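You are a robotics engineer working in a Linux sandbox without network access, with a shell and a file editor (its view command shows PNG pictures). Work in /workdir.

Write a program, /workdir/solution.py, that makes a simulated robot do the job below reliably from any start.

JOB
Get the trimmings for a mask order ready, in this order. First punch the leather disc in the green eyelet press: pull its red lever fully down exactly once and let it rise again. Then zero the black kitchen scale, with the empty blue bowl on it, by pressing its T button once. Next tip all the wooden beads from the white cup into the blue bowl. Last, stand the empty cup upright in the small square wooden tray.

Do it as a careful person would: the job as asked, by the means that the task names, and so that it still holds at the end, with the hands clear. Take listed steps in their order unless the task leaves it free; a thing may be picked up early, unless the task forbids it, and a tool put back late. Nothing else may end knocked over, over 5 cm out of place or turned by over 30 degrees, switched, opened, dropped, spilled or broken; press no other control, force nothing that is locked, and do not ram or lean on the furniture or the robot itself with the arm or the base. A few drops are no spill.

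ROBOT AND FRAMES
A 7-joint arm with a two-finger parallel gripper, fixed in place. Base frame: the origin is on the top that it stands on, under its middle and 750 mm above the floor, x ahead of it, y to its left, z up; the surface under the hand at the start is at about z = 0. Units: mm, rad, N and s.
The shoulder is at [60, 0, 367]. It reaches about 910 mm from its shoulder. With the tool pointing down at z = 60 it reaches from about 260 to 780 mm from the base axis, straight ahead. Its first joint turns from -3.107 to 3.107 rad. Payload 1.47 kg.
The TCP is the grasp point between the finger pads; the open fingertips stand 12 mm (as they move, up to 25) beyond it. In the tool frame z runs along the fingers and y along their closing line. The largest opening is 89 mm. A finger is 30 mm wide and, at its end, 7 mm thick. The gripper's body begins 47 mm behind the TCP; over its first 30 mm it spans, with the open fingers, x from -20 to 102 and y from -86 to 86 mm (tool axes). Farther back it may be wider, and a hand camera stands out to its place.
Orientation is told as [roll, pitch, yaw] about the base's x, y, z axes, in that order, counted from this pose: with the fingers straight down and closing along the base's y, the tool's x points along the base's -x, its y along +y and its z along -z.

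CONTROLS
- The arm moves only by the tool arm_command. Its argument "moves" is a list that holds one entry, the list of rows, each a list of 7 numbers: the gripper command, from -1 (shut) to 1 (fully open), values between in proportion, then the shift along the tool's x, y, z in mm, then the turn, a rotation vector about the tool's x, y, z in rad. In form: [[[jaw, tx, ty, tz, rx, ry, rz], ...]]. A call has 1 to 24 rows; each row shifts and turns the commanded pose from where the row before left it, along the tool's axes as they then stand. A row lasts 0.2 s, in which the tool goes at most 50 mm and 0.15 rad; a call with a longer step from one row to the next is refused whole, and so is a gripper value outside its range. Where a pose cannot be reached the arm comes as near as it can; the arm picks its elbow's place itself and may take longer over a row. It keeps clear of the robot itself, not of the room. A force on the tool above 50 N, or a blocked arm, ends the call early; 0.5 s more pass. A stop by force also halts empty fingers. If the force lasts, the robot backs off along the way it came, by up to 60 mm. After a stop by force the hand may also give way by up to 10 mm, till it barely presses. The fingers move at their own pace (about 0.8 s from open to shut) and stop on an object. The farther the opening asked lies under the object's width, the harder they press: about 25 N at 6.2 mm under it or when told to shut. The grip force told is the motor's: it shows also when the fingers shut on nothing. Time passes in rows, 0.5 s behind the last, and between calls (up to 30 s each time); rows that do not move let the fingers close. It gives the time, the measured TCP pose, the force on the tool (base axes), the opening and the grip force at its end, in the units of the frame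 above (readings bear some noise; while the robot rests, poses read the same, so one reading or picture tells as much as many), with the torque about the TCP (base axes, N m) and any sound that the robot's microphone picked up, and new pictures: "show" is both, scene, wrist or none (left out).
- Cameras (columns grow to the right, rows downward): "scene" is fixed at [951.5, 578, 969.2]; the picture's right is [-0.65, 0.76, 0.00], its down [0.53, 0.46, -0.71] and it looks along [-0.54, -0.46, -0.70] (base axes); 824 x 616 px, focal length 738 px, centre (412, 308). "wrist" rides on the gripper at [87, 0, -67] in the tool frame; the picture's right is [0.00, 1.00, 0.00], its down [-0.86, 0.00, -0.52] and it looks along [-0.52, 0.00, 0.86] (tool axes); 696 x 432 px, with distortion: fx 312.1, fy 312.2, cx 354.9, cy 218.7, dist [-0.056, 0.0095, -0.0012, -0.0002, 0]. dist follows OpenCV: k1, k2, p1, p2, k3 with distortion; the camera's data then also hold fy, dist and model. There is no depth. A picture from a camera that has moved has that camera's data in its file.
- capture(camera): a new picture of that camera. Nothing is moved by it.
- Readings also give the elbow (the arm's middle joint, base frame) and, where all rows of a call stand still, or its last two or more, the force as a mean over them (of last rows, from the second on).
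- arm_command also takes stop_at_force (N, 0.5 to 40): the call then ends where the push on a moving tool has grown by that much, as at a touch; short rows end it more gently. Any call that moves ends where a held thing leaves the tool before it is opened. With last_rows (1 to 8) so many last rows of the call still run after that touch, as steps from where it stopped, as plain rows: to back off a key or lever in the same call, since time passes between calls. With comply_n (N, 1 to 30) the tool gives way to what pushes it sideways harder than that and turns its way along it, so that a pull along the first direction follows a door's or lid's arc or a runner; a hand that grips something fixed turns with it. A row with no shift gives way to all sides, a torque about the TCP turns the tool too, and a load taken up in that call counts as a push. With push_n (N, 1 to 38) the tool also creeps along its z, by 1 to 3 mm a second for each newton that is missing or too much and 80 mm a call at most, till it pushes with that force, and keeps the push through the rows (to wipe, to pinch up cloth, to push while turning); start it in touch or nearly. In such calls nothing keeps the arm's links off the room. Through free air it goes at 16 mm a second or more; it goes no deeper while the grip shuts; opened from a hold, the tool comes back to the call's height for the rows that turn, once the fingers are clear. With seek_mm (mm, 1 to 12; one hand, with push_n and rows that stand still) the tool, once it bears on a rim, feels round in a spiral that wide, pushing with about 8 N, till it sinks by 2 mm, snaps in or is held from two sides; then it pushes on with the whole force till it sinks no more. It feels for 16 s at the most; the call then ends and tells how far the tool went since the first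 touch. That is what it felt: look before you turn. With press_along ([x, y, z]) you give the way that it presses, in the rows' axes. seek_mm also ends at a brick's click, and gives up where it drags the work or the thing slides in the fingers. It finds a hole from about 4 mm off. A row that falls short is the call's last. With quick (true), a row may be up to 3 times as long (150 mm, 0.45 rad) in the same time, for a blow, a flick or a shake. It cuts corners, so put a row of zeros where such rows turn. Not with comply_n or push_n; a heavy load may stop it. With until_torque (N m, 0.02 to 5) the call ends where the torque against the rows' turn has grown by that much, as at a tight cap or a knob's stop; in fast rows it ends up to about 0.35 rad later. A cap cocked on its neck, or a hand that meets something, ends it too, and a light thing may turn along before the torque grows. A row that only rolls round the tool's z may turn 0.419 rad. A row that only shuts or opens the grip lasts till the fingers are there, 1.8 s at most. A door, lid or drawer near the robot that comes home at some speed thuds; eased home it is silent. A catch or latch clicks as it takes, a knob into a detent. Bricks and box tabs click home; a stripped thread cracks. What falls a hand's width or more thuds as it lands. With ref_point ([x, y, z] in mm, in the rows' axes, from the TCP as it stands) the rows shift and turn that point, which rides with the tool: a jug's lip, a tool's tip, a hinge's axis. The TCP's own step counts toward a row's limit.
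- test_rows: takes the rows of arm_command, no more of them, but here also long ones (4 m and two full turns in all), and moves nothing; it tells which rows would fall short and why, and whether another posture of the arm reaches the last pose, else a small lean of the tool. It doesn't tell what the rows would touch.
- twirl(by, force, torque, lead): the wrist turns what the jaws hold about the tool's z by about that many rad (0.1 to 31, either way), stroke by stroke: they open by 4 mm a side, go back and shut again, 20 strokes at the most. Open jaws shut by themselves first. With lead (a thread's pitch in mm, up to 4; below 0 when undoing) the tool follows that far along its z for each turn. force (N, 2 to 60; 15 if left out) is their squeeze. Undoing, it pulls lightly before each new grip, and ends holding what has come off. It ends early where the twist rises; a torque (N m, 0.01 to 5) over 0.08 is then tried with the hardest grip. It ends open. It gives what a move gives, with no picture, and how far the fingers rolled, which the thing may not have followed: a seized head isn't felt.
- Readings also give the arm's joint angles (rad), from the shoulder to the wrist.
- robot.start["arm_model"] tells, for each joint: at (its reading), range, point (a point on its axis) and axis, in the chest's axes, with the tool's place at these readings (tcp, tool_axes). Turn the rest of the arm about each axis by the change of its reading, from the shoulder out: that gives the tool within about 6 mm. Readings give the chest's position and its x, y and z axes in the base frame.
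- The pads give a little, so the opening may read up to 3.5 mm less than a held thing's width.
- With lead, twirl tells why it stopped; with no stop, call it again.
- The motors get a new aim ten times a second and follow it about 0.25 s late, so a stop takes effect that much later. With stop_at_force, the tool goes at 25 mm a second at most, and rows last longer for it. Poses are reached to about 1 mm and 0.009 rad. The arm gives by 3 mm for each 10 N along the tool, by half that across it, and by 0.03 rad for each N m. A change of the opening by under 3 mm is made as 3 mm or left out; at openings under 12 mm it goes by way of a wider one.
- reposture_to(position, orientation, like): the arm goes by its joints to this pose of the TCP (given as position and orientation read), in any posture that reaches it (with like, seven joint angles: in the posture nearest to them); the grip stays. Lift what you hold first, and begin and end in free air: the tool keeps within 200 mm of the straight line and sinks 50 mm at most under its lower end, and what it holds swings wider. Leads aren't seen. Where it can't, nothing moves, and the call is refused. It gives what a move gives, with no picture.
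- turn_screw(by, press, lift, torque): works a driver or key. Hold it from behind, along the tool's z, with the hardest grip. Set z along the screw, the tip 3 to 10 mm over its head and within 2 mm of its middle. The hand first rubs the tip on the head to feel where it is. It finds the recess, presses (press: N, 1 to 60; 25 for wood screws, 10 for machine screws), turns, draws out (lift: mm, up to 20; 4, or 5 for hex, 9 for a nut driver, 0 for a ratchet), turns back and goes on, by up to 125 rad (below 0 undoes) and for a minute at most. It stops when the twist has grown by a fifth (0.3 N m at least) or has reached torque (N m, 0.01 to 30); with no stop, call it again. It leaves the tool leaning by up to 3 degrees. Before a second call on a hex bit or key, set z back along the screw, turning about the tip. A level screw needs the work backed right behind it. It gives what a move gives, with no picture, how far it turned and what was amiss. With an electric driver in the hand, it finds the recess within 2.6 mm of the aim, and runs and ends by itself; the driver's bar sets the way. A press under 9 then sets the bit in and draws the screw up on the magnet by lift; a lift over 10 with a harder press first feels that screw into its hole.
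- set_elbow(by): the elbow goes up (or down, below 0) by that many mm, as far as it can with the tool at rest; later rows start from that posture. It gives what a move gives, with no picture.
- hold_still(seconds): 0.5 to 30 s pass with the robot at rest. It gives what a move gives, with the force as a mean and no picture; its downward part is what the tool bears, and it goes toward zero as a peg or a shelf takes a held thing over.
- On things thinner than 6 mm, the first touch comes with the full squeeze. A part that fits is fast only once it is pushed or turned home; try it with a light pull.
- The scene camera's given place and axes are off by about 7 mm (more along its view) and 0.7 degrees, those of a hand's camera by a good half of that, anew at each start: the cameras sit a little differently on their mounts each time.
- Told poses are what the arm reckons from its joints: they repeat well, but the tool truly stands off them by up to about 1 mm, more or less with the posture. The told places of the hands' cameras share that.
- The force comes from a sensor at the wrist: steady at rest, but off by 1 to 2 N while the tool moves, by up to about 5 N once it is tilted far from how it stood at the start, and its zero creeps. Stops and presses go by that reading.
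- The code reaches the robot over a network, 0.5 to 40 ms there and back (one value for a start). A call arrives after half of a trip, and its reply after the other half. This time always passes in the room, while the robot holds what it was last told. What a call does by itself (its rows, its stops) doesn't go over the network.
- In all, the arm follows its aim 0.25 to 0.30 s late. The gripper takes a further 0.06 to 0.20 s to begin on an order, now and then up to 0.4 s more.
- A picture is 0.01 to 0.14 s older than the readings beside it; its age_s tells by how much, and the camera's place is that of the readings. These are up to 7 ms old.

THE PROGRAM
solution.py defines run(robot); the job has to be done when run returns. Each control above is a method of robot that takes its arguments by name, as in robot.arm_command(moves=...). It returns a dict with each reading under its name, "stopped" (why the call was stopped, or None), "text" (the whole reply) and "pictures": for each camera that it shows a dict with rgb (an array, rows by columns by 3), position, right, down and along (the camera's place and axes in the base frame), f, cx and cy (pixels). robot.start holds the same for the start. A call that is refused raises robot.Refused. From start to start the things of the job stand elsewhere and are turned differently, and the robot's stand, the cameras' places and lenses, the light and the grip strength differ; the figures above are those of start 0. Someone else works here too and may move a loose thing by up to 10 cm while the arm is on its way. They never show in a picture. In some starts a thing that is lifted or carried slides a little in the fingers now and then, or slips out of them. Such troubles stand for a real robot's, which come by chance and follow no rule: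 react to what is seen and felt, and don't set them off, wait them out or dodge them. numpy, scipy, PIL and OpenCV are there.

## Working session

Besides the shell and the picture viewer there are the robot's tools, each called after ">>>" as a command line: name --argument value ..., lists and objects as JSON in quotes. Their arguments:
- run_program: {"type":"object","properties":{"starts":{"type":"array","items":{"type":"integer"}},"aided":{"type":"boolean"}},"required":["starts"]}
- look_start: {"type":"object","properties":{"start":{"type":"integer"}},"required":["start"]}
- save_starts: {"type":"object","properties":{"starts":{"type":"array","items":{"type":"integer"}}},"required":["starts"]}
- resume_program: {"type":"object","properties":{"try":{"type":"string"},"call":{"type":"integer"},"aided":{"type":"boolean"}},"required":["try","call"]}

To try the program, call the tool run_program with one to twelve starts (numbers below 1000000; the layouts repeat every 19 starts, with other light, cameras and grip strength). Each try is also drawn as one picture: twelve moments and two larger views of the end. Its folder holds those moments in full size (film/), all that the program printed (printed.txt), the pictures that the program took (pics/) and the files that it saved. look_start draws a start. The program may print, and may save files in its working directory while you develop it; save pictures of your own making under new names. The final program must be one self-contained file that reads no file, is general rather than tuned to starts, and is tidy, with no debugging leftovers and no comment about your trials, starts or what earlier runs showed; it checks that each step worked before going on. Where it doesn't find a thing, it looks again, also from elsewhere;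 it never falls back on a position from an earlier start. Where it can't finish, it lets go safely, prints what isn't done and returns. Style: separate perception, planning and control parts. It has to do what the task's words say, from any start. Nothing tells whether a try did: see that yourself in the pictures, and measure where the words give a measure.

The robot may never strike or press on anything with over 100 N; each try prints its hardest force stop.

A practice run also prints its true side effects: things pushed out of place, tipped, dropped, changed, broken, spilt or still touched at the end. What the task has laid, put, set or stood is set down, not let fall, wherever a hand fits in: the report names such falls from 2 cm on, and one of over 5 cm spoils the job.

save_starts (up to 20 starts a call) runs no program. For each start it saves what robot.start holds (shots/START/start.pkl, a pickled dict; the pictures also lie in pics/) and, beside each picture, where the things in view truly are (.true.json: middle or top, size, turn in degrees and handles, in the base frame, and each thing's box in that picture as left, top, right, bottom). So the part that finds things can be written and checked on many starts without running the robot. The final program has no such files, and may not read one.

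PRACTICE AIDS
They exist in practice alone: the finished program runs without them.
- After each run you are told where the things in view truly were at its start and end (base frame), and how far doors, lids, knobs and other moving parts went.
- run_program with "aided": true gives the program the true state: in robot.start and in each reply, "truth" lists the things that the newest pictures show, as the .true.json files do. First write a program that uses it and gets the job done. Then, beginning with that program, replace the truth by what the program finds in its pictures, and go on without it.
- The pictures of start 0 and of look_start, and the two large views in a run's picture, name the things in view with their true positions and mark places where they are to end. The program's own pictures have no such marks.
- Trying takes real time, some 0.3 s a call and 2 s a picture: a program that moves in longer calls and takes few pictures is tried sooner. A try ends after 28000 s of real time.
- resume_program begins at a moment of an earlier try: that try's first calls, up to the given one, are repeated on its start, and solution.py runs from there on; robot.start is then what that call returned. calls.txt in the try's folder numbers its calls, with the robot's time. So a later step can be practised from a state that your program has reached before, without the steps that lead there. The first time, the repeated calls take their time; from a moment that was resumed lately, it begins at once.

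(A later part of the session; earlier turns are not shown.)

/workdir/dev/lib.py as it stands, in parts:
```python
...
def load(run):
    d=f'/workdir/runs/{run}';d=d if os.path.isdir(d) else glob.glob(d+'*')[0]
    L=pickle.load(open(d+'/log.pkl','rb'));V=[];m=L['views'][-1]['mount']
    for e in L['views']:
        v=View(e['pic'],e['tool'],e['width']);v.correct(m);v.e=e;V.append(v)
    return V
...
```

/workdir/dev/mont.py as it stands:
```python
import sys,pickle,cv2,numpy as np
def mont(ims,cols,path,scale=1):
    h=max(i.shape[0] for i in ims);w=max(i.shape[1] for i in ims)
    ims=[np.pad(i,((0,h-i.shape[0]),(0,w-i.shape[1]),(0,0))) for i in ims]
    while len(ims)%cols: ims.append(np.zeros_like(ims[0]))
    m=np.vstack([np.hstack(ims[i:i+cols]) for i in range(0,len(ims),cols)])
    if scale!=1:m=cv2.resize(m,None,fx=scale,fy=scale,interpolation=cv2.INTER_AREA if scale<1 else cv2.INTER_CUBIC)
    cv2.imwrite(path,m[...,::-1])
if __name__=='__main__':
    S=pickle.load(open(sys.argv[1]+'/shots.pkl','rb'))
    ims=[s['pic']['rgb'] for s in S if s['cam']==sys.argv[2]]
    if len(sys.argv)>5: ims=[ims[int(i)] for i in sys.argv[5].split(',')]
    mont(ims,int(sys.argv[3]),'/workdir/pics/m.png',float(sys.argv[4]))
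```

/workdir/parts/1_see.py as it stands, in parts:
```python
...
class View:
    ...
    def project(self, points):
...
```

```bash
cd /workdir; cat parts/3_plan.py
```

```text
# ======================================================================================
# Planning
# ======================================================================================

GATE_HEIGHT, GATE_RADIUS = 500.0, 580.0     # where the arm may change its posture freely
UNSEEN_HEIGHT = 340.0                       # what stands behind the surveyed area is taken to be this tall
GRIP_HEIGHT, GRIP_SHORT = 32.0, 2.0         # of the TCP: over the table; short of the cup's axis
FINGER_ROOM = 8.0                           # under the fingertips in that grip
GRIP_OPENING, GRIP_TILTS = 81.0, (56 * DEG, 48 * DEG)
HOVER, CARRY_HEIGHT = 70.0, 180.0           # of the TCP over a grip; of the rim over the table
FORK_RADIUS, FORK_SLANT = 187.0, 20 * DEG   # where and how the fingers straddle the lever
FORK_WIDE, FORK_NARROW = 58.0, 34.0         # their openings on the way there and in the pull
BUTTON_ROOM, BOWL_SHIFT = 84.0, 45.0        # from the bowl's middle: what the fingers need; the most it is moved
PINCH, PINCH_OPENING = np.array([-4.0, 0.0, 17.0]), 28.0    # where the pads hold the bowl's wall
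FULL_TIP, UTMOST_TIP = 124 * DEG, 132 * DEG
GOOD, UNFIT = 1.0, 100.0                    # costs: not worth bettering; not to be taken

# A way of doing a step: what was chosen, and the poses that the tool goes through.
Route = namedtuple("Route", "choice poses")
# A route with its cost, and the postures in which it begins (None: as the arm stands) and ends.
Plan = namedtuple("Plan", "cost choice poses posture end")


# ---- Poses for the steps ----

def survey_pose(azimuth, radius):
    """The camera looks down from high over the table, and back at the base when close in."""
    tilt = np.interp(radius, [330, 560], [15, 25]) * DEG
    return at_height(SHOULDER + heading(azimuth) * radius, GATE_HEIGHT), lean(azimuth, tilt)


def gate_over(pose):
    """A pose high over the given one, drawn in to where the arm is at ease."""
    out = np.clip(apart(pose[0], SHOULDER), 380, GATE_RADIUS)
    return at_height(SHOULDER + heading(bearing(pose[0])) * out, GATE_HEIGHT), pose[1]


def rise_routes(pose):
    """Ways from a pose up to its gate: straight, up first, or back along the fingers first."""
    firsts = [UP * 100, UP * 40, UP * 60 - pose[1][:, 2] * 80]
    return [Route(None, [shifted(pose, by), gate_over(shifted(pose, by))]) for by in firsts]


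def fork_pose(press, angle, back=0.0):
    """The fingers astride the lever's handle, coming from its end."""
    axis, along = heading(press[2] + math.pi / 2), placed(on_lever(UP, angle), press) - placed(on_lever(0 * UP), press)
    z = axis * math.sin(FORK_SLANT) - along * math.cos(FORK_SLANT)
    x = axis * math.cos(FORK_SLANT) + along * math.sin(FORK_SLANT)
    return placed(on_lever(UP * FORK_RADIUS, angle), press) - z * back, np.column_stack([x, np.cross(z, x), z])


def fork_arc(press, first, last, step=5 * DEG):
    count = math.ceil(abs(last - first) / step)
    return [fork_pose(press, angle) for angle in np.linspace(first, last, count + 1)[1:]]


def fork_angle(press, position):
    """The lever's angle at which the fork has this position."""
    offset = position - at_height(press, PIVOT_HEIGHT)
    return math.atan2(offset @ heading(press[2]), offset[2])


def lever_routes(press):
    poses = [fork_pose(press, LEVER_UP, 100), fork_pose(press, LEVER_UP)]
    return [Route(None, poses + fork_arc(press, LEVER_UP, LEVER_DOWN + 3 * DEG))]


def fingertip_pose(point, azimuth):
    axes = lean(azimuth, 28 * DEG)
    return point - axes @ SHUT_FINGERTIP, axes


def display_look(display, azimuth, height):
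    """A pose from which the display and the button are seen past the shut fingers."""
    return fingertip_pose(placed(BUTTON * [1, 0.3, 1], display) - heading(azimuth) * 105 + UP * height, azimuth)


def hover_pose(point, azimuth):
    """The last pose before the fingers go down on a point; from here the bowl shows, if it is near."""
    return fingertip_pose(point - heading(azimuth) * 50 + UP * 80, azimuth)


def azimuths_toward(point):
    return bearing(point) + np.array([0, -25, 25, -50, 50]) * DEG


def button_routes(display):
    button = placed(BUTTON, display)
    return [Route(azimuth, [display_look(display, azimuth, 190), display_look(display, azimuth, 90),
                            hover_pose(button, azimuth), fingertip_pose(button + UP * 60, azimuth),
                            fingertip_pose(button + UP * 12, azimuth)])
            for azimuth in azimuths_toward(button)]


def pinch_pose(bowl, azimuth, side):
    """The fingers astride the bowl's wall, on its left (side 1) or its right (side -1)."""
    axes = turned(-side * BOWL_FLARE * heading(azimuth)) @ lean(azimuth, 28 * DEG)
    wall = at_height(bowl, BOWL_RIM - 7) + heading(azimuth + side * math.pi / 2) * (BOWL_RADIUS - 3)
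    return wall - axes @ PINCH, axes


def shift_poses(bowl, display, azimuth, side):
    """For taking the bowl by its wall toward the pan's middle.

    The poses: where the bowl shows; over its wall; astride that; at its new place; clear of it.
    """
    way = at_height(placed(PAN_MIDDLE, display) - bowl, 0)
    way *= BOWL_SHIFT / max(np.linalg.norm(way), BOWL_SHIFT)
    pinch = pinch_pose(bowl, azimuth, side)
    back = -pinch[1][:, 2] * 40
    return [shifted(pinch, by) for by in (UP * 70 - heading(azimuth) * 70, back, 0, way, way + back)]


def shift_routes(bowl, display):
    return [Route(choice, shift_poses(bowl, display, *choice)) for choice in product(azimuths_toward(bowl), (1, -1))]


def peek_routes(display, azimuth):
    """Ways to poses from which the display is seen under a bowl that overhangs it."""
    return [Route(None, [shifted(display_look(display, azimuth, 110), heading(display[2] + turn) * out)])
            for turn, out in product((0, -0.5, 0.5), (150, 190))]


def fresh_hold(tilt):
    return Hold(lean(0, tilt).T @ [GRIP_SHORT, 0, CUP_HEIGHT - GRIP_HEIGHT], tilt)


def slide(hold):
    """How far the cup has slid down from a fresh hold."""
    return (lean(0, hold.tilt) @ (fresh_hold(hold.tilt).rim - hold.rim))[2]


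def cup_place(hold, pose):
    """Where the held cup's rim is, and the azimuth of the hand."""
    return pose[0] + pose[1] @ hold.rim, math.atan2(pose[1][0, 1], -pose[1][1, 1])


def cup_tip(hold, pose):
    """How far the held cup is tipped."""
    return hold.tilt - math.atan2(pose[1][2, 0], -pose[1][2, 2])


def cup_pose(hold, rim, azimuth, tip=0.0):
    """The tool pose that puts the rim's middle there, with the cup tipped toward the azimuth."""
    axes = lean(azimuth, hold.tilt - tip)
    return rim - axes @ hold.rim, axes


def pour_pose(hold, bowl, azimuths, tip):
    """The lip over the bowl and as low as the cup's wall and the hand's camera allow.

    Before any bead can leave, the hand swings from the first azimuth to the second and
    keeps high enough for the cup to slide in the fingers without meeting the bowl.
    """
    degrees = tip / DEG
    azimuth = np.interp(degrees, [0, 45], azimuths)
    height = np.interp(degrees, [0, 30, 45, 62, 75, 90, 105, 120, 140], [106, 92, 78, 32, 18, 12, 12, 13, 25])
    height += max(slide(hold), 0) * max(-math.cos(tip), 0)
    short = np.interp(degrees, [0, 60, 90, 120, 140], [10, 14, 18, 14, 8])
    lip = at_height(bowl, BOWL_RIM + height) - heading(azimuth) * short
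    rim = lip - CUP_RADIUS * (heading(azimuth) * math.cos(tip) - UP * math.sin(tip))
    pose = cup_pose(hold, rim, azimuth, tip)
    camera_room = (pose[0] + pose[1] @ CAMERA)[2] - CAMERA_RADIUS - SCALE_HEIGHT
    return shifted(pose, UP * max(0, 16 - camera_room))


def pour_arc(hold, bowl, azimuths, first, last, step=6 * DEG):
    count = max(1, math.ceil(abs(last - first) / step))
    return [pour_pose(hold, bowl, azimuths, tip) for tip in np.linspace(first, last, count + 1)[1:]]


def grip_routes(cup):
    return [Route((azimuth, tilt), [shifted(pose, UP * HOVER), pose])
            for tilt, azimuth in product(GRIP_TILTS, np.arange(-180, 180, 15) * DEG)
            for pose in [cup_pose(fresh_hold(tilt), at_height(cup, CUP_HEIGHT), azimuth)]]


def carry_ways(hold, pose, goal_pose):
    """Ways for the upright cup from one pose to over another: straight, or by a side."""
    (start, azimuth), (goal, goal_azimuth) = cup_place(hold, pose), cup_place(hold, goal_pose)
    height = max(CARRY_HEIGHT, start[2])
    side = np.cross(UP, goal - start) / max(apart(goal, start), 1)
    swing = wrapped(goal_azimuth - azimuth)
    return [[cup_pose(hold, at_height(start, height), azimuth),
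             cup_pose(hold, at_height((start + goal) / 2 + side * detour, height), azimuth + swing * share),
             cup_pose(hold, at_height(goal, CARRY_HEIGHT), goal_azimuth)]
            for detour, share in ((0, 0.5), (110, 0.25), (-110, 0.25))]


def pour_routes(hold, pose, bowl):
    """The choice is the pour's two azimuths; the first three poses carry the cup to the bowl."""
    routes = []
    for side, first, second in product((-1, 1), (25, 55, 85), (90, 120, 150)):
        azimuths = bearing(bowl) + side * np.array([first, second]) * DEG
        upright = pour_pose(hold, bowl, azimuths, 0)
        pour = [upright] + pour_arc(hold, bowl, azimuths, 0, UTMOST_TIP, 12 * DEG)
        routes += [Route(azimuths, way + pour) for way in carry_ways(hold, pose, upright)]
    return routes


def tray_spot(tray):
    """Where the cup's rim goes: over the tray's middle, or a little nearer if that is far out."""
    nearer = np.interp(apart(tray, SHOULDER), [780, 840], [0, 9])
    return at_height(tray, TRAY_FLOOR + CUP_HEIGHT) - heading(bearing(tray)) * nearer


def landing(hold, spot):
    """Where the rim is once the cup stands or, if it has slid far up, the fingertips are down."""
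    return spot + UP * max(0, -slide(hold) - FINGER_ROOM)


def stand_routes(hold, spot, pose=None, short=170):
    """Ways to stand the cup on a spot; the choice is the hand's azimuth there.

    The last three poses: short of the spot, so that it shows beyond the cup; over it; on it.
    """
    routes = []
    for azimuth in bearing(spot) + np.arange(-180, 180, 15) * DEG:
        rims = at_height(spot - heading(azimuth) * short, CARRY_HEIGHT), spot + UP * HOVER, landing(hold, spot)
        poses = [cup_pose(hold, rim, azimuth) for rim in rims]
        ways = [[]] if pose is None else carry_ways(hold, pose, poses[0])
        routes += [Route(azimuth, way + poses) for way in ways]
    return routes


# ---- What is in the way, and what must keep clear of it ----

def upright_cylinder(place, radius, top, step=6.0):
    points = block((-radius, radius), (-radius, radius), (0, top), step)
    rim = [ring(radius, z, math.ceil(2 * math.pi * radius / step)) for z in np.arange(top, 0, -step)]
    return np.vstack(rim + [points[np.hypot(points[:, 0], points[:, 1]) < radius]]) + at_height(place, 0)


def robot_points():
    return np.vstack([block((-110, 165), (-120, 220), (0, 125), 15), upright_cylinder((-55, 177), 25, 900, 15)])


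def press_points(press, with_lever=True):
    solids = [block(*solid, 6) for solid in [PRESS_PLATE] + PRESS_FRAME]
    if with_lever:
        solids.append(on_lever(block(*LEVER_BAR, 6)))
    return placed(np.vstack(solids), press)


def thing_points(kind, place):
    if kind is PRESS:
        return press_points(place)
    if kind is DISPLAY:
        return placed(block(*SCALE_BODY, 8), place)
    if kind is TRAY:
        return placed(block((-52, 52), (-52, 52), (0, TRAY_RIM), 8), place)
    return upright_cylinder(place, kind.top[0, 0], kind.top[0, 2])


def hand_balls(opening, hold=None):
    """Rows of (x, y, z, radius, room wanted) that cover the hand, and a held cup, in the tool frame."""
    half = opening / 2
    tip = 25 - 13 * (opening / FULL_OPENING) ** 2
    sided = [(x, half + 3, tip - 7, 8) for x in (-8, 8)]
    sided += [(0, half + 4, tip - 24, 15), (0, half + 10, tip - 44, 18), (0, 0.6 * half + 43, -62, 20),
              (0, 27, -72, 32), (0, 22, -120, 38)]
    balls = [(x, y * side, z, radius, 14) for x, y, z, radius in sided for side in (1, -1)]
    balls += [(-44, 0, -97, 20, 16), (-44, 0, -115, 20, 16), (*CAMERA, CAMERA_RADIUS, 14), (58, 0, -110, 14, 14)]
    balls += [(0, 0, -back, 48, 30) for back in (165, 210, 255)]
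    if hold is not None:
        wall = np.vstack([ring(CUP_RADIUS - 3, -3, 10), ring(CUP_FOOT_RADIUS - 3, 14 - CUP_HEIGHT, 6)])
        balls += [(*point, 3, 6) for point in wall @ lean(0, hold.tilt) + hold.rim]
    return np.array(balls, float)


class ArmModel:
    """The arm's kinematics, for many postures at once."""

    def __init__(self, start):
        model = start["arm_model"]
        chest, origin = np.array(start["chest axes"]).T, np.array(start["chest position"])
        self.at, self.limits = np.array(model["at"]), np.array(model["range"]).T
        self.points, self.axes = np.array(model["point"]) @ chest.T + origin, np.array(model["axis"]) @ chest.T
        self.tool = chest @ model["tcp"] + origin, chest @ np.array(model["tool_axes"]).T

    def chain(self, joints):
        """The tool's position and axes, and each joint's point and axis."""
        turn, shift, points, axes = np.tile(np.eye(3), (len(joints), 1, 1)), 0.0, [], []
        for point, axis, angle in zip(self.points, self.axes, (joints - self.at).T):
            points.append(turn @ point + shift)
            axes.append(turn @ axis)
            turn = turn @ turned(angle[:, None] * axis)
            shift = points[-1] - turn @ point
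        return turn @ self.tool[0] + shift, turn @ self.tool[1], np.stack(points, 1), np.stack(axes, 1)

    def toward(self, joints, positions, tools, liked=None):
        """One least-motion step toward the poses, and how far off (mm) the tool was before it."""
        tcp, tool, points, axes = self.chain(joints)
        twist = Rotation.from_matrix(tools @ tool.transpose(0, 2, 1)).as_rotvec()
        error = np.hstack([(positions - tcp) / 300, twist])[..., None]
        columns = np.concatenate([np.cross(axes, tcp[:, None] - points) / 300, axes], 2)
        jacobian = columns.transpose(0, 2, 1)
        inverse = columns @ np.linalg.inv(jacobian @ columns + 1e-4 * np.eye(6))
        drift = 0.1 * ((joints if liked is None else liked) - joints)[..., None]
        step = (drift + inverse @ (error - jacobian @ drift))[..., 0]
        step *= np.minimum(1, 0.3 / (np.abs(step).max(1, keepdims=True) + 1e-9))
        return np.clip(joints + step, *self.limits), 300 * np.linalg.norm(error[..., 0], axis=1)

    def postures(self, poses, swivels, wrists):
        """For each pose, postures with the elbow swivelled and the wrist rolled in several ways."""
        seeds, which = [], []
        for (k, (position, tool)), swivel, wrist in product(enumerate(poses), swivels, wrists):
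            azimuth = bearing(position - 250 * tool[:, 2])
            roll = wrapped(azimuth - math.atan2(tool[0, 1], -tool[1, 1]) - wrist)
            seeds.append([azimuth + swivel * 0.6, 0.2, -swivel, 1.6, wrist, 1.0, np.clip(roll, -2.8, 2.8)])
            which.append(k)
        positions, tools = (np.array([poses[k][part] for k in which]) for part in (0, 1))
        joints = seeds = np.array(seeds)
        for count in range(40):
            joints, miss = self.toward(joints, positions, tools, seeds if count < 32 else None)
        return joints[miss < 1], np.array(which)[miss < 1]

    def swing(self, first, last, arch, stoop):
        """Postures a short way apart, from one to another, by which hand and wrist rise instead of sinking.

        The upper arm stoops forward on the way, which takes the elbow off what stands behind it.
        """
        share = np.linspace(0, 1, 2 + int(np.abs(last - first).max() / 0.7))[:, None]
        joints, wanted = first + share * (last - first), None
        if stoop:
            joints = np.insert(joints, [1, -1], [first, last], axis=0)
            share = np.insert(share, [1, -1], [[0], [1]], axis=0)
            joints[1:-1, [1, 3]] += np.clip(-joints[1:-1, [1]], 0, stoop) * [1, -1]
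        for _ in range(12):
            tcp, tool, points, axes = self.chain(joints)
            spots = np.stack([tcp, tcp - 250 * tool[:, :, 2]], 1)
            if wanted is None:
                wanted = spots[0, :, 2] + share * (spots[-1, :, 2] - spots[0, :, 2]) + arch * np.sin(math.pi * share)
            lifts = np.cross(axes[:, None], spots[:, :, None] - points[:, None])[..., 2]
            lack = np.maximum(wanted - spots[..., 2], 0)[..., None]
            step = lifts.transpose(0, 2, 1) @ np.linalg.solve(lifts @ lifts.transpose(0, 2, 1) + 900 * np.eye(2), lack)
            joints = np.clip(joints + 0.6 * step[..., 0], *self.limits)
        return joints

    def balls(self, joints, hand):
        """Middles, radii and room wanted of the balls that cover the hand and the arm."""
        tcp, tool, points, axes = self.chain(joints)
        elbow, wrist, forearm = points[:, 3], points[:, 5], axes[:, 4]
        arm = [(wrist - back * forearm, 52) for back in range(0, 281, 56)]
        arm += [(wrist - 65 * axes[:, 5] - back * forearm, 45) for back in (0, 50, 100)]
        arm += [(elbow, 65), (elbow + 60 * axes[:, 3], 55)]
        middles = np.concatenate([tcp[:, None] + hand[:, :3] @ tool.transpose(0, 2, 1),
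                                  np.stack([middle for middle, _ in arm], 1)], 1)
        return middles, np.r_[hand[:, 3], [radius for _, radius in arm]], np.r_[hand[:, 4], [55] * len(arm)]


class Planner:
    """Ranks routes by how the arm would fare on them among the given obstacles."""

    def __init__(self, model, obstacles, hand):
        self.model, self.tree, self.hand = model, cKDTree(obstacles), hand

    def crowding(self, joints):
        """For each posture and ball: 0 with all the room wanted, 1 at a touch."""
        middles, radii, wanted = self.model.balls(joints, self.hand)
        heights = middles[..., 2]
        unseen = np.hypot(np.maximum(middles[..., 0] - WORK_AREA[0][0], 0), np.maximum(heights - UNSEEN_HEIGHT, 0))
        room = np.min([self.tree.query(middles, distance_upper_bound=120)[0], heights, unseen], 0)
        offsets = middles[:, :len(self.hand)] - SHOULDER
        column = np.linalg.norm(np.maximum(offsets, [-np.inf, -np.inf, 0]), axis=-1) - 75
        room[:, :len(self.hand)] = np.minimum(room[:, :len(self.hand)], column)
        return np.maximum(0, 1 - (room - radii) / wanted)

    def follow(self, joints, ways, lenient=False):
        """The cost of each way from the posture beside it, and the posture in which it ends.

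        If lenient, what seems to touch at the outset is no hindrance as long as it gets no worse.
        """
        paths = [subdivide(way, 30, 0.12) for way in ways]
        joints, lengths = joints.copy(), np.array([len(path[0]) for path in paths])
        crowding = self.crowding(joints)
        allowed = np.maximum(1, lenient * (crowding + 0.1))
        cost, strain, haste = np.zeros((3, len(ways)))
        for k in range(lengths.max()):
            live = np.flatnonzero((k < lengths) & (cost < UNFIT))
            if not len(live):
                break
            positions, tools = (np.array([paths[i][part][k] for i in live]) for part in (0, 1))
            after = joints[live]
            for _ in range(3):
                after, miss = self.model.toward(after, positions, tools)
            near, step = self.crowding(after), after - joints[live]
            spare = np.minimum(after - self.model.limits[0], self.model.limits[1] - after).min(1)
            crowding[live] = np.maximum(crowding[live], near)
            strain[live] = np.maximum(strain[live], 1 - spare / 0.35)
            haste[live] = np.maximum(haste[live], np.abs(step).max(1) / 0.2 - 1)
            cost[live] += 0.1 * np.linalg.norm(step, axis=1) + UNFIT * ((miss > 2) | (near > allowed[live]).any(1))
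            joints[live] = after
        return cost + 4 * np.sum(np.minimum(crowding, 1) ** 2, 1) + 6 * strain ** 2 + 3 * haste, joints

    def from_here(self, joints, pose, routes):
        """Plans that go on from where the arm stands, best first."""
        ways = [[pose] + route.poses for route in routes]
        costs, ends = self.follow(np.tile(joints, (len(routes), 1)), ways, lenient=True)
        return self.ranked([Plan(cost, *route, None, end) for cost, route, end in zip(costs, routes, ends)])

    def from_gate(self, routes, swivels=(0, -0.6, 0.6), wrists=(0, -1.6, 1.6)):
        """Plans that begin with a new posture high over the route, best first.

        The postures are chosen at the routes' ends and followed backward.
        """
        ways = [route.poses[::-1] + [gate_over(route.poses[0])] for route in routes]
        ends, which = self.model.postures([way[0] for way in ways], swivels, wrists)
        if not len(which):
            return []
        costs, postures = self.follow(ends, [ways[k] for k in which])
        costs += 0.3 * np.abs(ends[:, 2]) + 0.1 * np.abs(ends[:, 4])
        return self.ranked([Plan(cost, *routes[k], first, last)
                            for cost, k, first, last in zip(costs, which, postures, ends)])

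    def easiest(self, pose):
        """The posture for a pose that has the most room, with the elbow up if that makes no difference."""
        postures = self.model.postures([pose], (0, -0.7, 0.7, -1.4, 1.4), [0])[0]
        return postures[np.argmin(self.crowding(postures).max(1) + 0.1 * np.abs(postures[:, 2]))]

    def stations(self, first, last):
        """The postures by which the arm gets from first to last with the most room."""
        def crowding(swing):
            near = self.crowding(np.vstack([np.linspace(a, b, 7) for a, b in zip(swing, swing[1:])]))
            return np.max(near - np.maximum(near[[0, -1]].max(0) - 0.6, 0))

        swings = [self.model.swing(first, last, arch, stoop) for stoop, arch in product((0, 0.5, 1), (0, 60, 140))]
        swing = min(swings, key=lambda swing: crowding(swing) + 0.01 * len(swing))
        if crowding(swing) > 0.95:
            raise Setback("no clear way to another posture")
        return swing[1:][np.abs(np.diff(swing, axis=0)).max(1) > 0.01]

    @staticmethod
    def ranked(plans):
        return sorted((plan for plan in plans if plan.cost < UNFIT), key=lambda plan: plan.cost)


def plan_grip(model, obstacles, cup, onward):
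    """The best grip of the cup from which onward(hold, pose) has a route that fits too."""
    grips = Planner(model, obstacles, hand_balls(GRIP_OPENING)).from_gate(grip_routes(cup))
    best, least, tried = None, UNFIT, []
    for grip in grips:
        if grip.cost + GOOD > least or len(tried) == 40:
            break
        if any(grip.choice == other.choice and np.abs(grip.end - other.end).max() < 0.4 for other in tried):
            continue
        tried.append(grip)
        hold = fresh_hold(grip.choice[1])
        planner = Planner(model, obstacles, hand_balls(2 * CUP_RADIUS, hold))
        plans = planner.from_here(grip.end, grip.poses[-1], onward(hold, grip.poses[-1]))
        if plans and grip.cost + plans[0].cost < least:
            best, least = grip, grip.cost + plans[0].cost
    return best
```

```bash
cd /workdir; cat parts/4_control.py
```

```text
# ======================================================================================
# Control
# ======================================================================================

MOST_ROWS = 24
# Paces: the longest shift and turn of a row.
BRISK, GENTLE, CAREFUL, SLOW = (40, 0.12), (20, 0.08), (10, 3 * DEG), (4, 1.5 * DEG)


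class Arm:
    """Moves the tool through poses, works the fingers and takes pictures."""

    def __init__(self, robot):
        self.robot, self.reading = robot, robot.start
        self.aim, self.opening = self.pose, FULL_OPENING
        self.mount = np.zeros(6)

    @property
    def pose(self):
        axes = Rotation.from_euler("xyz", self.reading["orientation"]).as_matrix() @ TOOL_AT_ZERO
        return np.array(self.reading["position"], float), axes

    @property
    def joints(self):
        return np.array(self.reading["joint angles"], float)

    @property
    def width(self):
        return self.reading["width"]

    @property
    def lift(self):
        """The upward force on the tool."""
        return self.reading["ft_force"][2]

    def row(self, shift=(0, 0, 0), turn=(0, 0, 0)):
        return [float(value) for value in (2 * self.opening / FULL_OPENING - 1, *shift, *turn)]

    def move(self, poses, pace, **options):
        """Go straight from pose to pose; gives why that ended early, or None."""
        positions, axes = subdivide([self.aim] + poses, *pace)
        rows = [self.row(axes[k].T @ (positions[k + 1] - positions[k]), turn_between(axes[k], axes[k + 1]))
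                for k in range(len(axes) - 1)]
        for first in range(0, len(rows), MOST_ROWS):
            last = min(first + MOST_ROWS, len(rows))
            self.reading = self.robot.arm_command(moves=[rows[first:last]], **options)
            self.aim = positions[last], axes[last]
            position, tool = self.pose
            off, askew = np.linalg.norm([position - self.aim[0], turn_between(tool, self.aim[1])], axis=1)
            if self.reading["stopped"] or off > 10 or askew > 0.07:
                self.aim = self.pose
                return self.reading["stopped"] or "the arm fell short"
        return None

    def go(self, poses, pace=BRISK):
        stopped = self.move(poses, pace)
        if stopped:
            raise Setback(stopped)

    def touch(self, poses, step, force):
        """Creep through the poses till the tool bears on something; tells whether it did."""
        return self.move(poses, (step, 0.02), stop_at_force=force) is not None

    def grip(self, opening):
        self.opening = opening
        self.reading = self.robot.arm_command(moves=[[self.row()]])

    def wait(self, seconds):
        self.reading = self.robot.hold_still(seconds=seconds)

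    def reposture(self, pose, posture):
        orientation = Rotation.from_matrix(pose[1] @ TOOL_AT_ZERO).as_euler("xyz")
        try:
            self.reading = self.robot.reposture_to(position=pose[0].tolist(), orientation=orientation.tolist(),
                                                   like=posture.tolist())
        except self.robot.Refused as refusal:
            raise Setback(str(refusal)) from refusal
        self.aim = self.pose
        if self.reading["stopped"]:
            raise Setback(self.reading["stopped"])

    def view(self, reply):
        view = View(reply["pictures"]["wrist"], self.pose, self.width)
        view.correct(self.mount)
        return view

    def look(self):
        return self.view(self.robot.capture(camera="wrist"))


# ======================================================================================
# The job
# ======================================================================================

# The azimuth and radius of each look: the first round, and another from elsewhere.
SURVEYS = [[(0.65, 560), (0.05, 600), (-0.55, 560), (-0.5, 330), (0.2, 330), (0.9, 330)],
           [(1.1, 480), (0.35, 620), (-0.25, 470), (-0.95, 480)]]
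THINGS = PRESS, BOWL, DISPLAY, CUP, TRAY
TRIES = 5


def best(plans, what):
    if not plans:
        raise Setback(f"no clear way {what}")
    return plans[0]


class Job:
    """The steps of the job, and what is known about the table and the cup."""

    def __init__(self, robot):
        self.arm, self.model = Arm(robot), ArmModel(robot.start)
        self.places, self.clutter, self.overview = {}, np.zeros((0, 3)), []
        self.hold, self.regrips = None, 0

    # ---- Getting about ----

    def obstacles(self, *but):
        things = [thing_points(kind, place) for kind, place in self.places.items()
                  if kind not in but and not (kind is CUP and self.hold)]
        return np.vstack([robot_points(), self.clutter] + things)

    def planner(self, *but):
        return Planner(self.model, self.obstacles(*but), hand_balls(self.arm.width, self.hold))

    def from_here(self, routes, *but):
        return self.planner(*but).from_here(self.arm.joints, self.arm.pose, routes)

    def rise(self):
        if self.arm.pose[0][2] < GATE_HEIGHT - 20:
            routes = rise_routes(self.arm.pose)
            self.arm.go((self.from_here(routes) or routes)[0].poses)

    def take_posture(self, posture):
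        self.rise()
        for station in self.planner().stations(self.arm.joints, posture):
            position, axes, _, _ = self.model.chain(station[None])
            self.arm.reposture((position[0], axes[0]), station)

    def enter(self, plan):
        """Take the plan's posture high up, and come down to its first pose."""
        self.take_posture(plan.posture)
        self.arm.go(plan.poses[:1])

    # ---- Looking ----

    def look(self):
        """A view with the held cup left out; also measures how that sits in the hand."""
        view = self.arm.look()
        if self.hold is None:
            return view
        if not self.has_cup():
            raise Setback("the cup slipped out")
        self.hold = measure_hold(view, self.hold) or self.hold
        return view.without(held_points(CUP_BODY, self.hold, view.tool), 10)

    def look_around(self, looks):
        views = []
        for look in looks:
            self.take_posture(self.planner().easiest(survey_pose(*look)))
            views.append(self.look())
        return views

    def past_bowl(self, view):
        return view.without(placed(BOWL_BODY, self.places[BOWL]), 4)

    def note(self, kind, place):
        self.places[kind] = facing_away(place, self.places[BOWL]) if kind is DISPLAY else place

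    def find(self, views, kinds):
        """Search the views for things; gives those that they don't show."""
        missing = []
        for kind in kinds:
            if kind is not DISPLAY:
                place = search(views, kind)
            elif BOWL not in missing:
                place = search([self.past_bowl(view) for view in views], kind, around(self.places[BOWL], 170), 1.5)
            else:
                place = None
            if place is None:
                missing.append(kind)
            else:
                self.note(kind, place)
        return missing

    def seek(self, *kinds):
        """Look for things from high up, and from elsewhere if need be."""
        for looks in SURVEYS:
            kinds = self.find(self.look_around(looks), kinds)
            if not kinds:
                return
        raise Setback("found no " + " and no ".join(kind.name for kind in kinds))

    def recheck(self, views, kind):
        """Bring a thing's place up to date; gives how far that changed, or infinity if it isn't seen."""
        before = self.places[kind]
        place = relocate(views, kind, before)
        if place is None:
            return math.inf
        self.note(kind, place)
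        return apart(place, before)

    def survey(self):
        self.overview = [self.arm.view(self.arm.robot.start)] + self.look_around(SURVEYS[0])
        self.arm.mount = fit_mount(self.overview, self.arm.mount, (16, 5))
        missing = self.find(self.overview, THINGS)
        if missing:
            self.seek(*missing)
        known = [body for kind, place in self.places.items() for body in thing_bodies(kind, place)]
        self.clutter = clutter_points(self.overview, known)

    # ---- The press ----

    def approach_lever(self):
        """Come before the lever's end, and make sure that it is there."""
        for _ in range(TRIES):
            press = self.places[PRESS]
            obstacles = np.vstack([self.obstacles(PRESS), press_points(press, with_lever=False)])
            planner = Planner(self.model, obstacles, hand_balls(FORK_WIDE))
            self.enter(best(planner.from_gate(lever_routes(press)), "to the lever"))
            view = self.look()
            if lever_is_up([view], press):
                self.recheck(self.overview + [view], PRESS)
                return self.places[PRESS]
            self.overview = []
            self.seek(PRESS)
        raise Setback("the lever was not seen from close by")

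    def bottom_lever(self, press):
        """Push on, degree by degree, till the lever bears on its stop."""
        free = self.arm.lift
        for angle in LEVER_DOWN + np.arange(-1, 10) * DEG:
            self.arm.go([fork_pose(press, angle)], GENTLE)
            if self.arm.lift > free + 10 and fork_angle(press, self.arm.pose[0]) > LEVER_DOWN:
                return
            if self.arm.lift > free + 25:
                break
        raise Setback("the lever's stop was not felt where it is due")

    def pull_lever(self):
        arm, press = self.arm, self.approach_lever()
        arm.opening = FORK_WIDE
        arm.go([fork_pose(press, LEVER_UP, 60), fork_pose(press, LEVER_UP)], GENTLE)
        try:
            arm.grip(FORK_NARROW)
            arm.go(fork_arc(press, LEVER_UP, LEVER_DOWN - 3 * DEG), GENTLE)
            self.bottom_lever(press)
        finally:
            arm.go(fork_arc(press, fork_angle(press, arm.aim[0]), LEVER_UP), GENTLE)
            arm.grip(FORK_WIDE)
            arm.go([fork_pose(press, LEVER_UP, 100)], GENTLE)
            arm.grip(FULL_OPENING)
        if not lever_is_up([self.look()], press) and not lever_is_up(self.look_around(SURVEYS[0]), press):
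            raise Setback("the lever is not seen to be up again")

    # ---- The scale ----

    def shift_bowl(self):
        """Take the bowl by its wall and set it back from the button, if it stays where it is seen."""
        arm, display = self.arm, self.places[DISPLAY]
        arm.grip(PINCH_OPENING)
        plan = best(self.planner(BOWL).from_gate(shift_routes(self.places[BOWL], display)), "to the bowl")
        self.enter(plan)
        if self.recheck([self.look()], BOWL) > 12:
            return
        look, over, pinch, there, clear = shift_poses(self.places[BOWL], display, *plan.choice)
        arm.go([over], GENTLE)
        if arm.touch([pinch], 4, 5):
            arm.go([over], GENTLE)
            return
        arm.grip(0)
        arm.go([shifted(pinch, UP * 3), shifted(there, UP * 3), there], SLOW)
        arm.grip(PINCH_OPENING)
        arm.go([clear, look], GENTLE)
        self.recheck([self.look()], BOWL)

    def sight_button(self, azimuth):
        """Come closer look by look; gives the button's place, or None if something has changed."""
        for height in (190, 90):
            self.arm.go([display_look(self.places[DISPLAY], azimuth, height)])
            view = self.look()
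            if 12 < self.recheck([view], BOWL) < math.inf:
                return None
            view = self.past_bowl(view)
            button = find_button(view, self.places[DISPLAY])
            moved = self.recheck([view], DISPLAY) if button is None else 0
            if moved == math.inf:
                self.arm.grip(FULL_OPENING)
                self.seek(BOWL, DISPLAY)
            if moved > 12:
                return None
        return placed(BUTTON, self.places[DISPLAY]) if button is None else button

    def button_is_clear(self, button, azimuth):
        """A last look, from just before the button, at whether the bowl leaves room for the fingers."""
        self.arm.go([hover_pose(button, azimuth)], GENTLE)
        bowl = search([self.look()], HALF_HIDDEN_BOWL, around(button, 110), 2.5)
        if bowl is None or apart(bowl, button) > BUTTON_ROOM - 4:
            return True
        self.note(BOWL, bowl)
        return False

    def approach_button(self):
        """Come close to the button, with the bowl out of the way; gives the button and the hand's azimuth."""
        for _ in range(TRIES):
            if apart(self.places[BOWL], placed(BUTTON, self.places[DISPLAY])) < BUTTON_ROOM:
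                self.shift_bowl()
                continue
            self.arm.grip(0)
            plan = best(self.planner().from_gate(button_routes(self.places[DISPLAY])), "to the T button")
            self.enter(plan)
            button = self.sight_button(plan.choice)
            if button is not None and self.button_is_clear(button, plan.choice):
                return button, plan.choice
        raise Setback("the T button was not seen from close by")

    def press_button(self, button, azimuth):
        """Tells whether the fingertip was stopped at the button's height."""
        arm = self.arm
        arm.go([fingertip_pose(button + UP * height, azimuth) for height in (60, 7)], GENTLE)
        for _ in range(2):
            touched = arm.touch([fingertip_pose(button - UP * 12, azimuth)], 0.9, 6)
            height = (arm.pose[0] + arm.pose[1] @ SHUT_FINGERTIP - button)[2]
            if not touched or height < 2:
                break
        arm.go([fingertip_pose(button + UP * 60, azimuth), display_look(self.places[DISPLAY], azimuth, 90)], GENTLE)
        return touched and height < 2

    def shows_zero(self, azimuth):
        """Whether the display reads zero; None if it can't be read from here or from beside it."""
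        for _ in range(2):
            self.arm.wait(3)
            view = self.look()
            self.recheck([view], BOWL)
            view = self.past_bowl(view)
            sighting = examine([view], DISPLAY, self.places[DISPLAY])
            zero = reads_zero(view, sighting.place) if sighting.support > 0.6 else None
            peeks = self.from_here(peek_routes(self.places[DISPLAY], azimuth)) if zero is None else []
            if not peeks:
                return zero
            self.arm.go(peeks[0].poses)
        return None

    def zero_scale(self):
        for _ in range(2):
            button, azimuth = self.approach_button()
            if not lies_within(self.places[BOWL], self.places[DISPLAY], SCALE_PAN):
                raise Setback("the bowl is not on the scale")
            felt = self.press_button(button, azimuth)
            zero = self.shows_zero(azimuth)
            if zero or (zero is None and felt):
                return
        raise Setback("the scale does not read zero")

    # ---- The cup ----

    def has_cup(self):
        if self.arm.width < 2 * CUP_FOOT_RADIUS - 6:
            self.hold = None
        return self.hold is not None

    def close_on_cup(self, azimuth, tilt):
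        """From over the cup, go down round it look by look, and grip it if it stays where it is."""
        arm, hold = self.arm, fresh_hold(tilt)
        for height, allowed in ((HOVER, 8), (45, 5)):
            moved = self.recheck([self.look()], CUP)
            if moved > allowed:
                return moved
            pose = cup_pose(hold, at_height(self.places[CUP], CUP_HEIGHT), azimuth)
            arm.go([shifted(pose, UP * height), shifted(pose, UP * 45)], GENTLE)
        if not arm.touch([pose], 5, 8):
            seen = measure_hold(arm.look(), hold)
            if seen is not None and np.linalg.norm(seen.rim - hold.rim) < 8:
                arm.grip(0)
                self.hold = seen
        if not self.has_cup():
            arm.grip(GRIP_OPENING)
            arm.go([shifted(pose, UP * HOVER)], GENTLE)
            return self.recheck([self.look()], CUP)
        return 0

    def take_cup(self, onward):
        """Grip the cup so that one of the routes from onward(hold, pose) can follow."""
        for _ in range(TRIES):
            plan = plan_grip(self.model, self.obstacles(CUP), self.places[CUP], onward)
            if plan is None:
                raise Setback("no clear way to the cup")
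            self.rise()
            self.arm.grip(GRIP_OPENING)
            self.enter(plan)
            moved = self.close_on_cup(*plan.choice)
            if self.has_cup():
                return
            if moved == math.inf:
                self.seek(CUP)
        raise Setback("the cup could not be taken")

    def carry_to(self, spot, short):
        """Bring the upright cup to over a spot, or so far short of it; gives the hand's azimuth."""
        plans = self.from_here(stand_routes(self.hold, spot, self.arm.pose, short), TRAY)
        if plans:
            self.arm.go(plans[0].poses[:-2], GENTLE)
        elif not beads_in_cup(self.look().whole(), self.hold):
            plans = self.planner(TRAY).from_gate(stand_routes(self.hold, spot, None, short))
            self.enter(best(plans, "to stand the cup"))
        return best(plans, "to stand the cup").choice

    def set_down(self, spot, azimuth):
        """Lower the cup and let go, if it comes to stand at the height that is due; tells whether it did."""
        arm = self.arm
        for height in (HOVER, 36):
            arm.go([cup_pose(self.hold, spot + UP * height, azimuth)], GENTLE)
            self.look()
        arm.touch([cup_pose(self.hold, landing(self.hold, spot) + UP * 8, azimuth)], 3, 4)
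        for _ in range(3):
            touched = arm.touch([cup_pose(self.hold, spot - UP * 12, azimuth)], 1.2, 3)
            self.look()
            rim = cup_place(self.hold, arm.pose)[0]
            if touched and rim[2] < landing(self.hold, spot)[2] + 4.5:
                arm.grip(GRIP_OPENING)
                self.hold, self.places[CUP] = None, at_height(rim, 0)
                break
        arm.go([shifted(arm.pose, UP * HOVER)], GENTLE)
        return self.hold is None

    def let_go(self):
        """Stand a held cup back where it was taken, and draw the hand up."""
        if self.has_cup():
            spot = at_height(self.places[CUP], CUP_HEIGHT)
            if not self.set_down(spot, self.carry_to(spot, 0)):
                raise Setback("the cup could not be put back")
        self.arm.grip(FULL_OPENING)
        self.rise()

    def with_cup(self, step):
        """Do a step with the cup; after a setback, free the hand, look afresh and begin it again."""
        for _ in range(TRIES - 1):
            try:
                return step()
            except Setback as setback:
                print(f"Trying again: {setback}.")
                self.let_go()
                self.seek(BOWL, CUP, TRAY)
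        return step()

    # ---- The beads ----

    def tip(self, azimuths, last, pace):
        first = cup_tip(self.hold, self.arm.aim)
        self.arm.go(pour_arc(self.hold, self.places[BOWL], azimuths, first, last), pace)
        return self.look()

    def check_grip(self):
        """Have the cup taken afresh, twice at most, if it has slid far down in the fingers."""
        self.look()
        if slide(self.hold) > 12 and self.regrips < 2:
            self.regrips += 1
            raise Setback("the cup slid in the fingers")

    def aim_at_bowl(self, azimuths):
        """Tip the cup as far as no bead leaves, unless the bowl has gone; gives how far that was off."""
        bowl = self.places[BOWL]
        self.arm.go([pour_pose(self.hold, bowl, azimuths, 0)], GENTLE)
        for tip, pace in ((45 * DEG, GENTLE), (62 * DEG, CAREFUL)):
            moved = self.recheck([self.tip(azimuths, tip, pace)], BOWL)
            if moved > 15:
                self.arm.go(pour_arc(self.hold, bowl, azimuths, tip, 0), GENTLE)
                break
        return moved

    def approach_bowl(self):
        """Bring the cup over the bowl, tipped but not yet pouring; gives the pour's azimuths."""
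        for _ in range(TRIES):
            plan = best(self.from_here(pour_routes(self.hold, self.arm.pose, self.places[BOWL])), "to pour")
            for poses in (plan.poses[:1], plan.poses[1:3]):
                self.arm.go(poses, GENTLE)
                self.check_grip()
            moved = self.aim_at_bowl(plan.choice)
            if moved <= 15:
                return plan.choice
            if moved == math.inf:
                break
        raise Setback("the bowl is not where it was")

    def empty_cup(self, azimuths):
        """Tip the cup over, and again further while beads are seen in it; tells whether it is empty."""
        self.tip(azimuths, 100 * DEG, SLOW)
        for last in (FULL_TIP, UTMOST_TIP, UTMOST_TIP):
            self.tip(azimuths, last, SLOW)
            self.arm.wait(1)
            if not beads_in_cup(self.tip(azimuths, 45 * DEG, GENTLE).whole(), self.hold):
                return True
            self.tip(azimuths, 80 * DEG, GENTLE)
        return False

    def pour(self):
        self.take_cup(lambda hold, pose: pour_routes(hold, pose, self.places[BOWL]))
        azimuths, hold = self.approach_bowl(), self.hold
        try:
            return self.empty_cup(azimuths)
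        finally:
            self.arm.go(pour_arc(hold, self.places[BOWL], azimuths, cup_tip(hold, self.arm.aim), 0), GENTLE)

    def tip_beads(self):
        if not self.with_cup(self.pour):
            print("Not sure that all beads are out: something still shows in the cup.")

    # ---- The tray ----

    def cup_in_tray(self):
        view = self.look()
        if self.recheck([view], CUP) == math.inf:
            self.seek(CUP, TRAY)
        elif self.recheck([view.without(placed(CUP_BODY, self.places[CUP]) + UP * TRAY_FLOOR, 4)], TRAY) == math.inf:
            self.seek(TRAY)
        return lies_within(self.places[CUP], self.places[TRAY], TRAY_MIDDLE)

    def stand(self):
        for _ in range(TRIES):
            if not self.has_cup():
                self.take_cup(lambda hold, pose: stand_routes(hold, tray_spot(self.places[TRAY]), pose))
            azimuth = self.carry_to(tray_spot(self.places[TRAY]), 170)
            moved = self.recheck([self.look()], TRAY)
            if moved == math.inf:
                self.seek(TRAY)
            elif moved < 12 and self.set_down(tray_spot(self.places[TRAY]), azimuth):
                self.arm.go([shifted(self.arm.pose, UP * 70)], GENTLE)
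                if self.cup_in_tray():
                    return
        raise Setback("the cup does not stand in the tray")

    def stand_cup(self):
        self.with_cup(self.stand)


def run(robot):
    job = Job(robot)
    steps = [("find the things", job.survey), ("punch the leather disc", job.pull_lever),
             ("zero the scale", job.zero_scale), ("tip the beads into the bowl", job.tip_beads),
             ("stand the cup in the tray", job.stand_cup)]
    try:
        while steps:
            steps[0][1]()
            steps.pop(0)
    except (Setback, robot.Refused) as setback:
        print(f"Stopped: {setback}. Not done: {'; '.join(name for name, _ in steps)}.")
    try:
        job.let_go()
    except (Setback, robot.Refused) as setback:
        print(f"The hand is not drawn clear: {setback}.")
```

```bash
cd /workdir; cat dev/lib.py; cat dev/t4.py; cat dev/t13.py; cat dev/wrap.py; cat runs/023_start302/printed.txt | tail -20; ls runs/023_start302 runs/023_start302/pics | head -60
```

```text
import sys,glob,pickle,json,time,os
sys.path.insert(0,'/workdir/dev')
src=''.join(open(f).read() for f in sorted(glob.glob('/workdir/parts/*.py')))
exec(compile(src,'parts','exec'))
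from mont import mont
np.set_printoptions(precision=2,suppress=True,linewidth=170)
def rpy2R(o): return Rotation.from_euler('xyz',o).as_matrix()@TOOL_AT_ZERO
def start_of(s): return pickle.load(open(f'/workdir/shots/{s%19}/start.pkl','rb'))
def truth_of(s):
    T={t['name']:t for t in json.load(open(f'/workdir/shots/{s%19}/pics/000_scene.true.json'))['things']}
    l=T['press lever'];yaw=math.atan2(l['axis'][1],l['axis'][0])-math.pi/2
    b=np.array(T['kitchen scale tare button']['centre']);d=b-placed(BUTTON,[0,0,yaw])
    return {'press':np.r_[l['pivot'][:2],yaw],'bowl':np.r_[T['sorting bowl']['centre'][:2],0],'cup':np.r_[T['bead cup']['centre'][:2],0],
      'tray':np.r_[T['wooden tray']['top'][:2],T['wooden tray']['yaw']*DEG],"scale's display":np.r_[d[:2],yaw]}
def err(kind,place,T):
    if place is None:return None
    e=place-T[kind.name];e[2]=((e[2]+kind.period/2)%kind.period-kind.period/2)/DEG if kind.period else 0
    return np.round(e,1)
def load(run):
    d=f'/workdir/runs/{run}';d=d if os.path.isdir(d) else glob.glob(d+'*')[0]
    L=pickle.load(open(d+'/log.pkl','rb'));V=[];m=L['views'][-1]['mount']
    for e in L['views']:
        v=View(e['pic'],e['tool'],e['width']);v.correct(m);v.e=e;V.append(v)
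    return V
def show(V,idx,cols=3,scale=.62):
    ims=[]
    for i in idx:
        im=np.ascontiguousarray(V[i].rgb.astype(np.uint8));cv2.putText(im,str(i),(5,25),0,.9,(0,255,0),2);ims.append(im)
    mont(ims,cols,'/workdir/pics/m.png',scale)
from lib import *
K={k.name:k for k in(PRESS,BOWL,CUP,TRAY,DISPLAY)}
def why(P,q,way):
    ps,Rs=subdivide(way,30,.12);q=q[None].copy();worst=(0,0,0)
    for k,(p,R) in enumerate(zip(ps,Rs)):
        for _ in range(3):q,m=P.model.toward(q,p[None],R[None])
        c=P.crowding(q)[0]
        if c.max()>worst[0]:worst=(round(c.max(),2),int(c.argmax()),k)
        if m[0]>2 or c.max()>1:return f'fail {k}/{len(ps)} miss {m[0]:.1f} worst {worst} q {q[0]}'
    return f'ok worst {worst} q {q[0]}'
if __name__=='__main__':
    s=int(sys.argv[1]);st=start_of(s);M=ArmModel(st);T=truth_of(s)
    def obs(*but): return np.vstack([robot_points()]+[thing_points(K[n],T[n]) for n in T if n not in but])
    for tilt in (48,56):
      h=fresh_hold(tilt*DEG);P=Planner(M,obs('cup'),hand_balls(64,h));print(len(P.hand));b=T['bowl']
      for side,f,se in product((-1,1),(35,70),(85,110,135,160)):
        az=bearing(b)+side*np.array([f,se])*DEG
        way=[pour_pose(h,b,az,0)]+pour_arc(h,b,az,0,132*DEG,12*DEG)
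        q,_=M.postures(way[:1],(0,),(0,))
        print(tilt,side*f,side*se,why(P,q[0],way) if len(q) else 'noik')
from t4 import *
ims=[]
for a in sys.argv[1:]:
    r,idx=a.split(':');V=load(r)
    for i in map(int,idx.split(',')):
        v=V[i];im=np.ascontiguousarray(v.rgb.astype(np.uint8));cv2.putText(im,f"{r[9:]} {i} {v.e['t']} {v.e['who'][5:30]}",(5,25),0,.7,(0,255,0),2)
        if v.e['hold']:
            h=Hold(*v.e['hold']);h=measure_hold(v,h) or h
            for p in v.project(held_points(CUP_BODY,h,v.tool)):cv2.circle(im,tuple(int(x) for x in p),1,(255,0,0),-1)
        ims.append(im)
mont(ims,3,'/workdir/pics/m.png',.7)


# ---- development wrapper (not part of the final program) ----
import pickle as _pk, sys as _sys, traceback as _tb, time as _tm
_LOG=[];_EV=[];_run=run
np.set_printoptions(precision=2,suppress=True,linewidth=170)
def _say(*a):_EV.append(' '.join(str(x) for x in a))
def _who():
    f=_sys._getframe(2);n=[]
    while f and f.f_code.co_name not in('run','_run'):
        if f.f_code.co_name[0]!='_':n.append(f.f_code.co_name)
        f=f.f_back
    return '<'.join(n)
_view=Arm.view
def _v(self,reply):
    v=_view(self,reply);_LOG.append(dict(pic=reply['pictures']['wrist'],tool=self.pose,width=self.width,mount=self.mount,truth=reply.get('truth'),who=_who(),t=self.reading['time_s'],hold=tuple(_J[0].hold) if _J[0].hold else None,places={k.name:p for k,p in _J[0].places.items()}))
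    _say('  view',len(_LOG)-1,_LOG[-1]['who']);return v
Arm.view=_v
_move=Arm.move
def _m(self,poses,pace,**o):
    r=_move(self,poses,pace,**o);_say('  move',_who(),'t',self.reading['time_s'],'p',self.pose[0],'q',self.joints,'F',self.reading['ft_force'],'w',self.width,o or '',('STOP '+r) if r else '',self.reading.get('sound') or '');return r
Arm.move=_m
_rp=Arm.reposture
def _rp2(self,pose,q):
    t=self.reading['time_s']
    try:_rp(self,pose,q)
    finally:_say('  repost','dt',round(self.reading['time_s']-t,1),'p',self.pose[0],'q',self.joints,'dq',round(np.abs(self.joints-q).max(),2))
Arm.reposture=_rp2
_rz=reads_zero
def reads_zero(*a):
    r=_rz(*a);_say('  reads_zero',r);return r
_bc=beads_in_cup
def beads_in_cup(*a):
    r=_bc(*a);_say('  beads',r);return r
_fb=find_button
def find_button(*a):
    r=_fb(*a);_say('  button',r);return r
_lu=lever_is_up
def lever_is_up(*a):
    r=_lu(*a);_say('  lever_up',r);return r
_note=Job.note
def _n(self,kind,place):
    _note(self,kind,place);_say('  note',kind.name,self.places[kind])
Job.note=_n
_mh=measure_hold
def measure_hold(view,hold):
    h=_mh(view,hold);_say('  hold',None if h is None else (lean(0,h.tilt)@h.rim,round(h.tilt/DEG,1)));return h
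_rk=Planner.ranked
def _r(plans):
    o=_rk(plans)
    if 'plan_grip' not in _who():_say('  plan',_who(),len(o),'of',len(plans),(round(o[0].cost,2),np.array(o[0].choice or 0 if np.ndim(o[0].choice)==0 else o[0].choice)/DEG,o[0].posture,o[0].end) if o else None)
    return o
Planner.ranked=staticmethod(_r)
_pg=plan_grip
def plan_grip(*a):
    t=_tm.process_time();p=_pg(*a);_say('  grip plan',None if p is None else (round(p.cost,2),np.array(p.choice)/DEG,p.posture,p.end),round(_tm.process_time()-t,1));return p
_J=[];_ji=Job.__init__
def _i(self,robot):_ji(self,robot);_J.append(self)
Job.__init__=_i
_si=Setback.__init__
def _s(self,*a):_si(self,*a);_say('SETBACK',*a)
Setback.__init__=_s
def run(robot):
    try:_run(robot)
    except Exception:_say(_tb.format_exc());print(_tb.format_exc()[-600:])
    _pk.dump(dict(views=_LOG,clutter=_J[0].clutter),open('log.pkl','wb'));open('events.txt','w').write('\n'.join(_EV)+'\n')
Trying again: no clear way to the cup.
Trying again: no clear way to the cup.
Trying again: no clear way to the cup.
Trying again: no clear way to the cup.
Stopped: no clear way to the cup. Not done: tip the beads into the bowl; stand the cup in the tray.
runs/023_start302:
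calls.txt
events.txt
film
film.png
log.pkl
pics
printed.txt
solution.py

runs/023_start302/pics:
000_scene.json
000_scene.png
000_wrist.json
000_wrist.png
006_wrist.json
006_wrist.png
008_wrist.json
008_wrist.png
011_wrist.json
011_wrist.png
018_wrist.json
018_wrist.png
025_wrist.json
025_wrist.png
028_wrist.json
028_wrist.png
033_wrist.json
033_wrist.png
054_wrist.json
054_wrist.png
066_wrist.json
066_wrist.png
068_wrist.json
068_wrist.png
070_wrist.json
070_wrist.png
077_wrist.json
077_wrist.png
084_wrist.json
084_wrist.png
086_wrist.json
086_wrist.png
089_wrist.json
089_wrist.png
095_wrist.json
095_wrist.png
103_wrist.json
103_wrist.png
106_wrist.json
106_wrist.png
110_wrist.json
110_wrist.png
112_wrist.json
112_wrist.png
114_wrist.json
114_wrist.png
120_wrist.json
120_wrist.png
127_wrist.json
```

```bash
cd /workdir; cat > dev/t39.py <<'E'
from t4 import *
run=sys.argv[1]
V=load(run);L=pickle.load(open(glob.glob(f'/workdir/runs/{run}*')[0]+'/log.pkl','rb'));cl=L['clutter'];pl=V[8].e['places']
near=cl[np.hypot(*(cl[:,:2]-pl['cup'][:2]).T)<130]
print(pl['cup'],pl['press'],len(near));
top={}
for p in near: top[(round(p[0]),round(p[1]))]=max(top.get((round(p[0]),round(p[1])),0),p[2])
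print(top)
ims=[]
for v in V[:7]:
    im=np.ascontiguousarray(v.rgb.astype(np.uint8))
    for p,u in zip(cl,v.project(cl)):
        if abs(u).max()<2000: cv2.circle(im,tuple(int(x) for x in u),1,(255,int(255-p[2]*2.5),0),-1)
    ims.append(im)
mont(ims[1:],2,'/workdir/pics/m.png',1)
E
cd dev; python3 t39.py 023_start302
```

```text
[420.8  279.8    0.01] [500.44 269.56   4.7 ] 152
{(376, 300): np.float64(94.0), (382, 300): np.float64(94.0), (376, 306): np.float64(94.0), (382, 306): np.float64(94.0), (382, 288): np.float64(94.0), (370, 294): np.float64(94.0), (376, 294): np.float64(94.0), (382, 294): np.float64(94.0), (388, 294): np.float64(94.0), (364, 300): np.float64(88.0), (370, 300): np.float64(94.0), (388, 300): np.float64(94.0), (394, 300): np.float64(94.0), (364, 306): np.float64(88.0), (370, 306): np.float64(94.0), (388, 306): np.float64(94.0), (394, 306): np.float64(94.0), (370, 312): np.float64(88.0), (376, 312): np.float64(88.0), (382, 312): np.float64(88.0), (388, 312): np.float64(88.0)}
```

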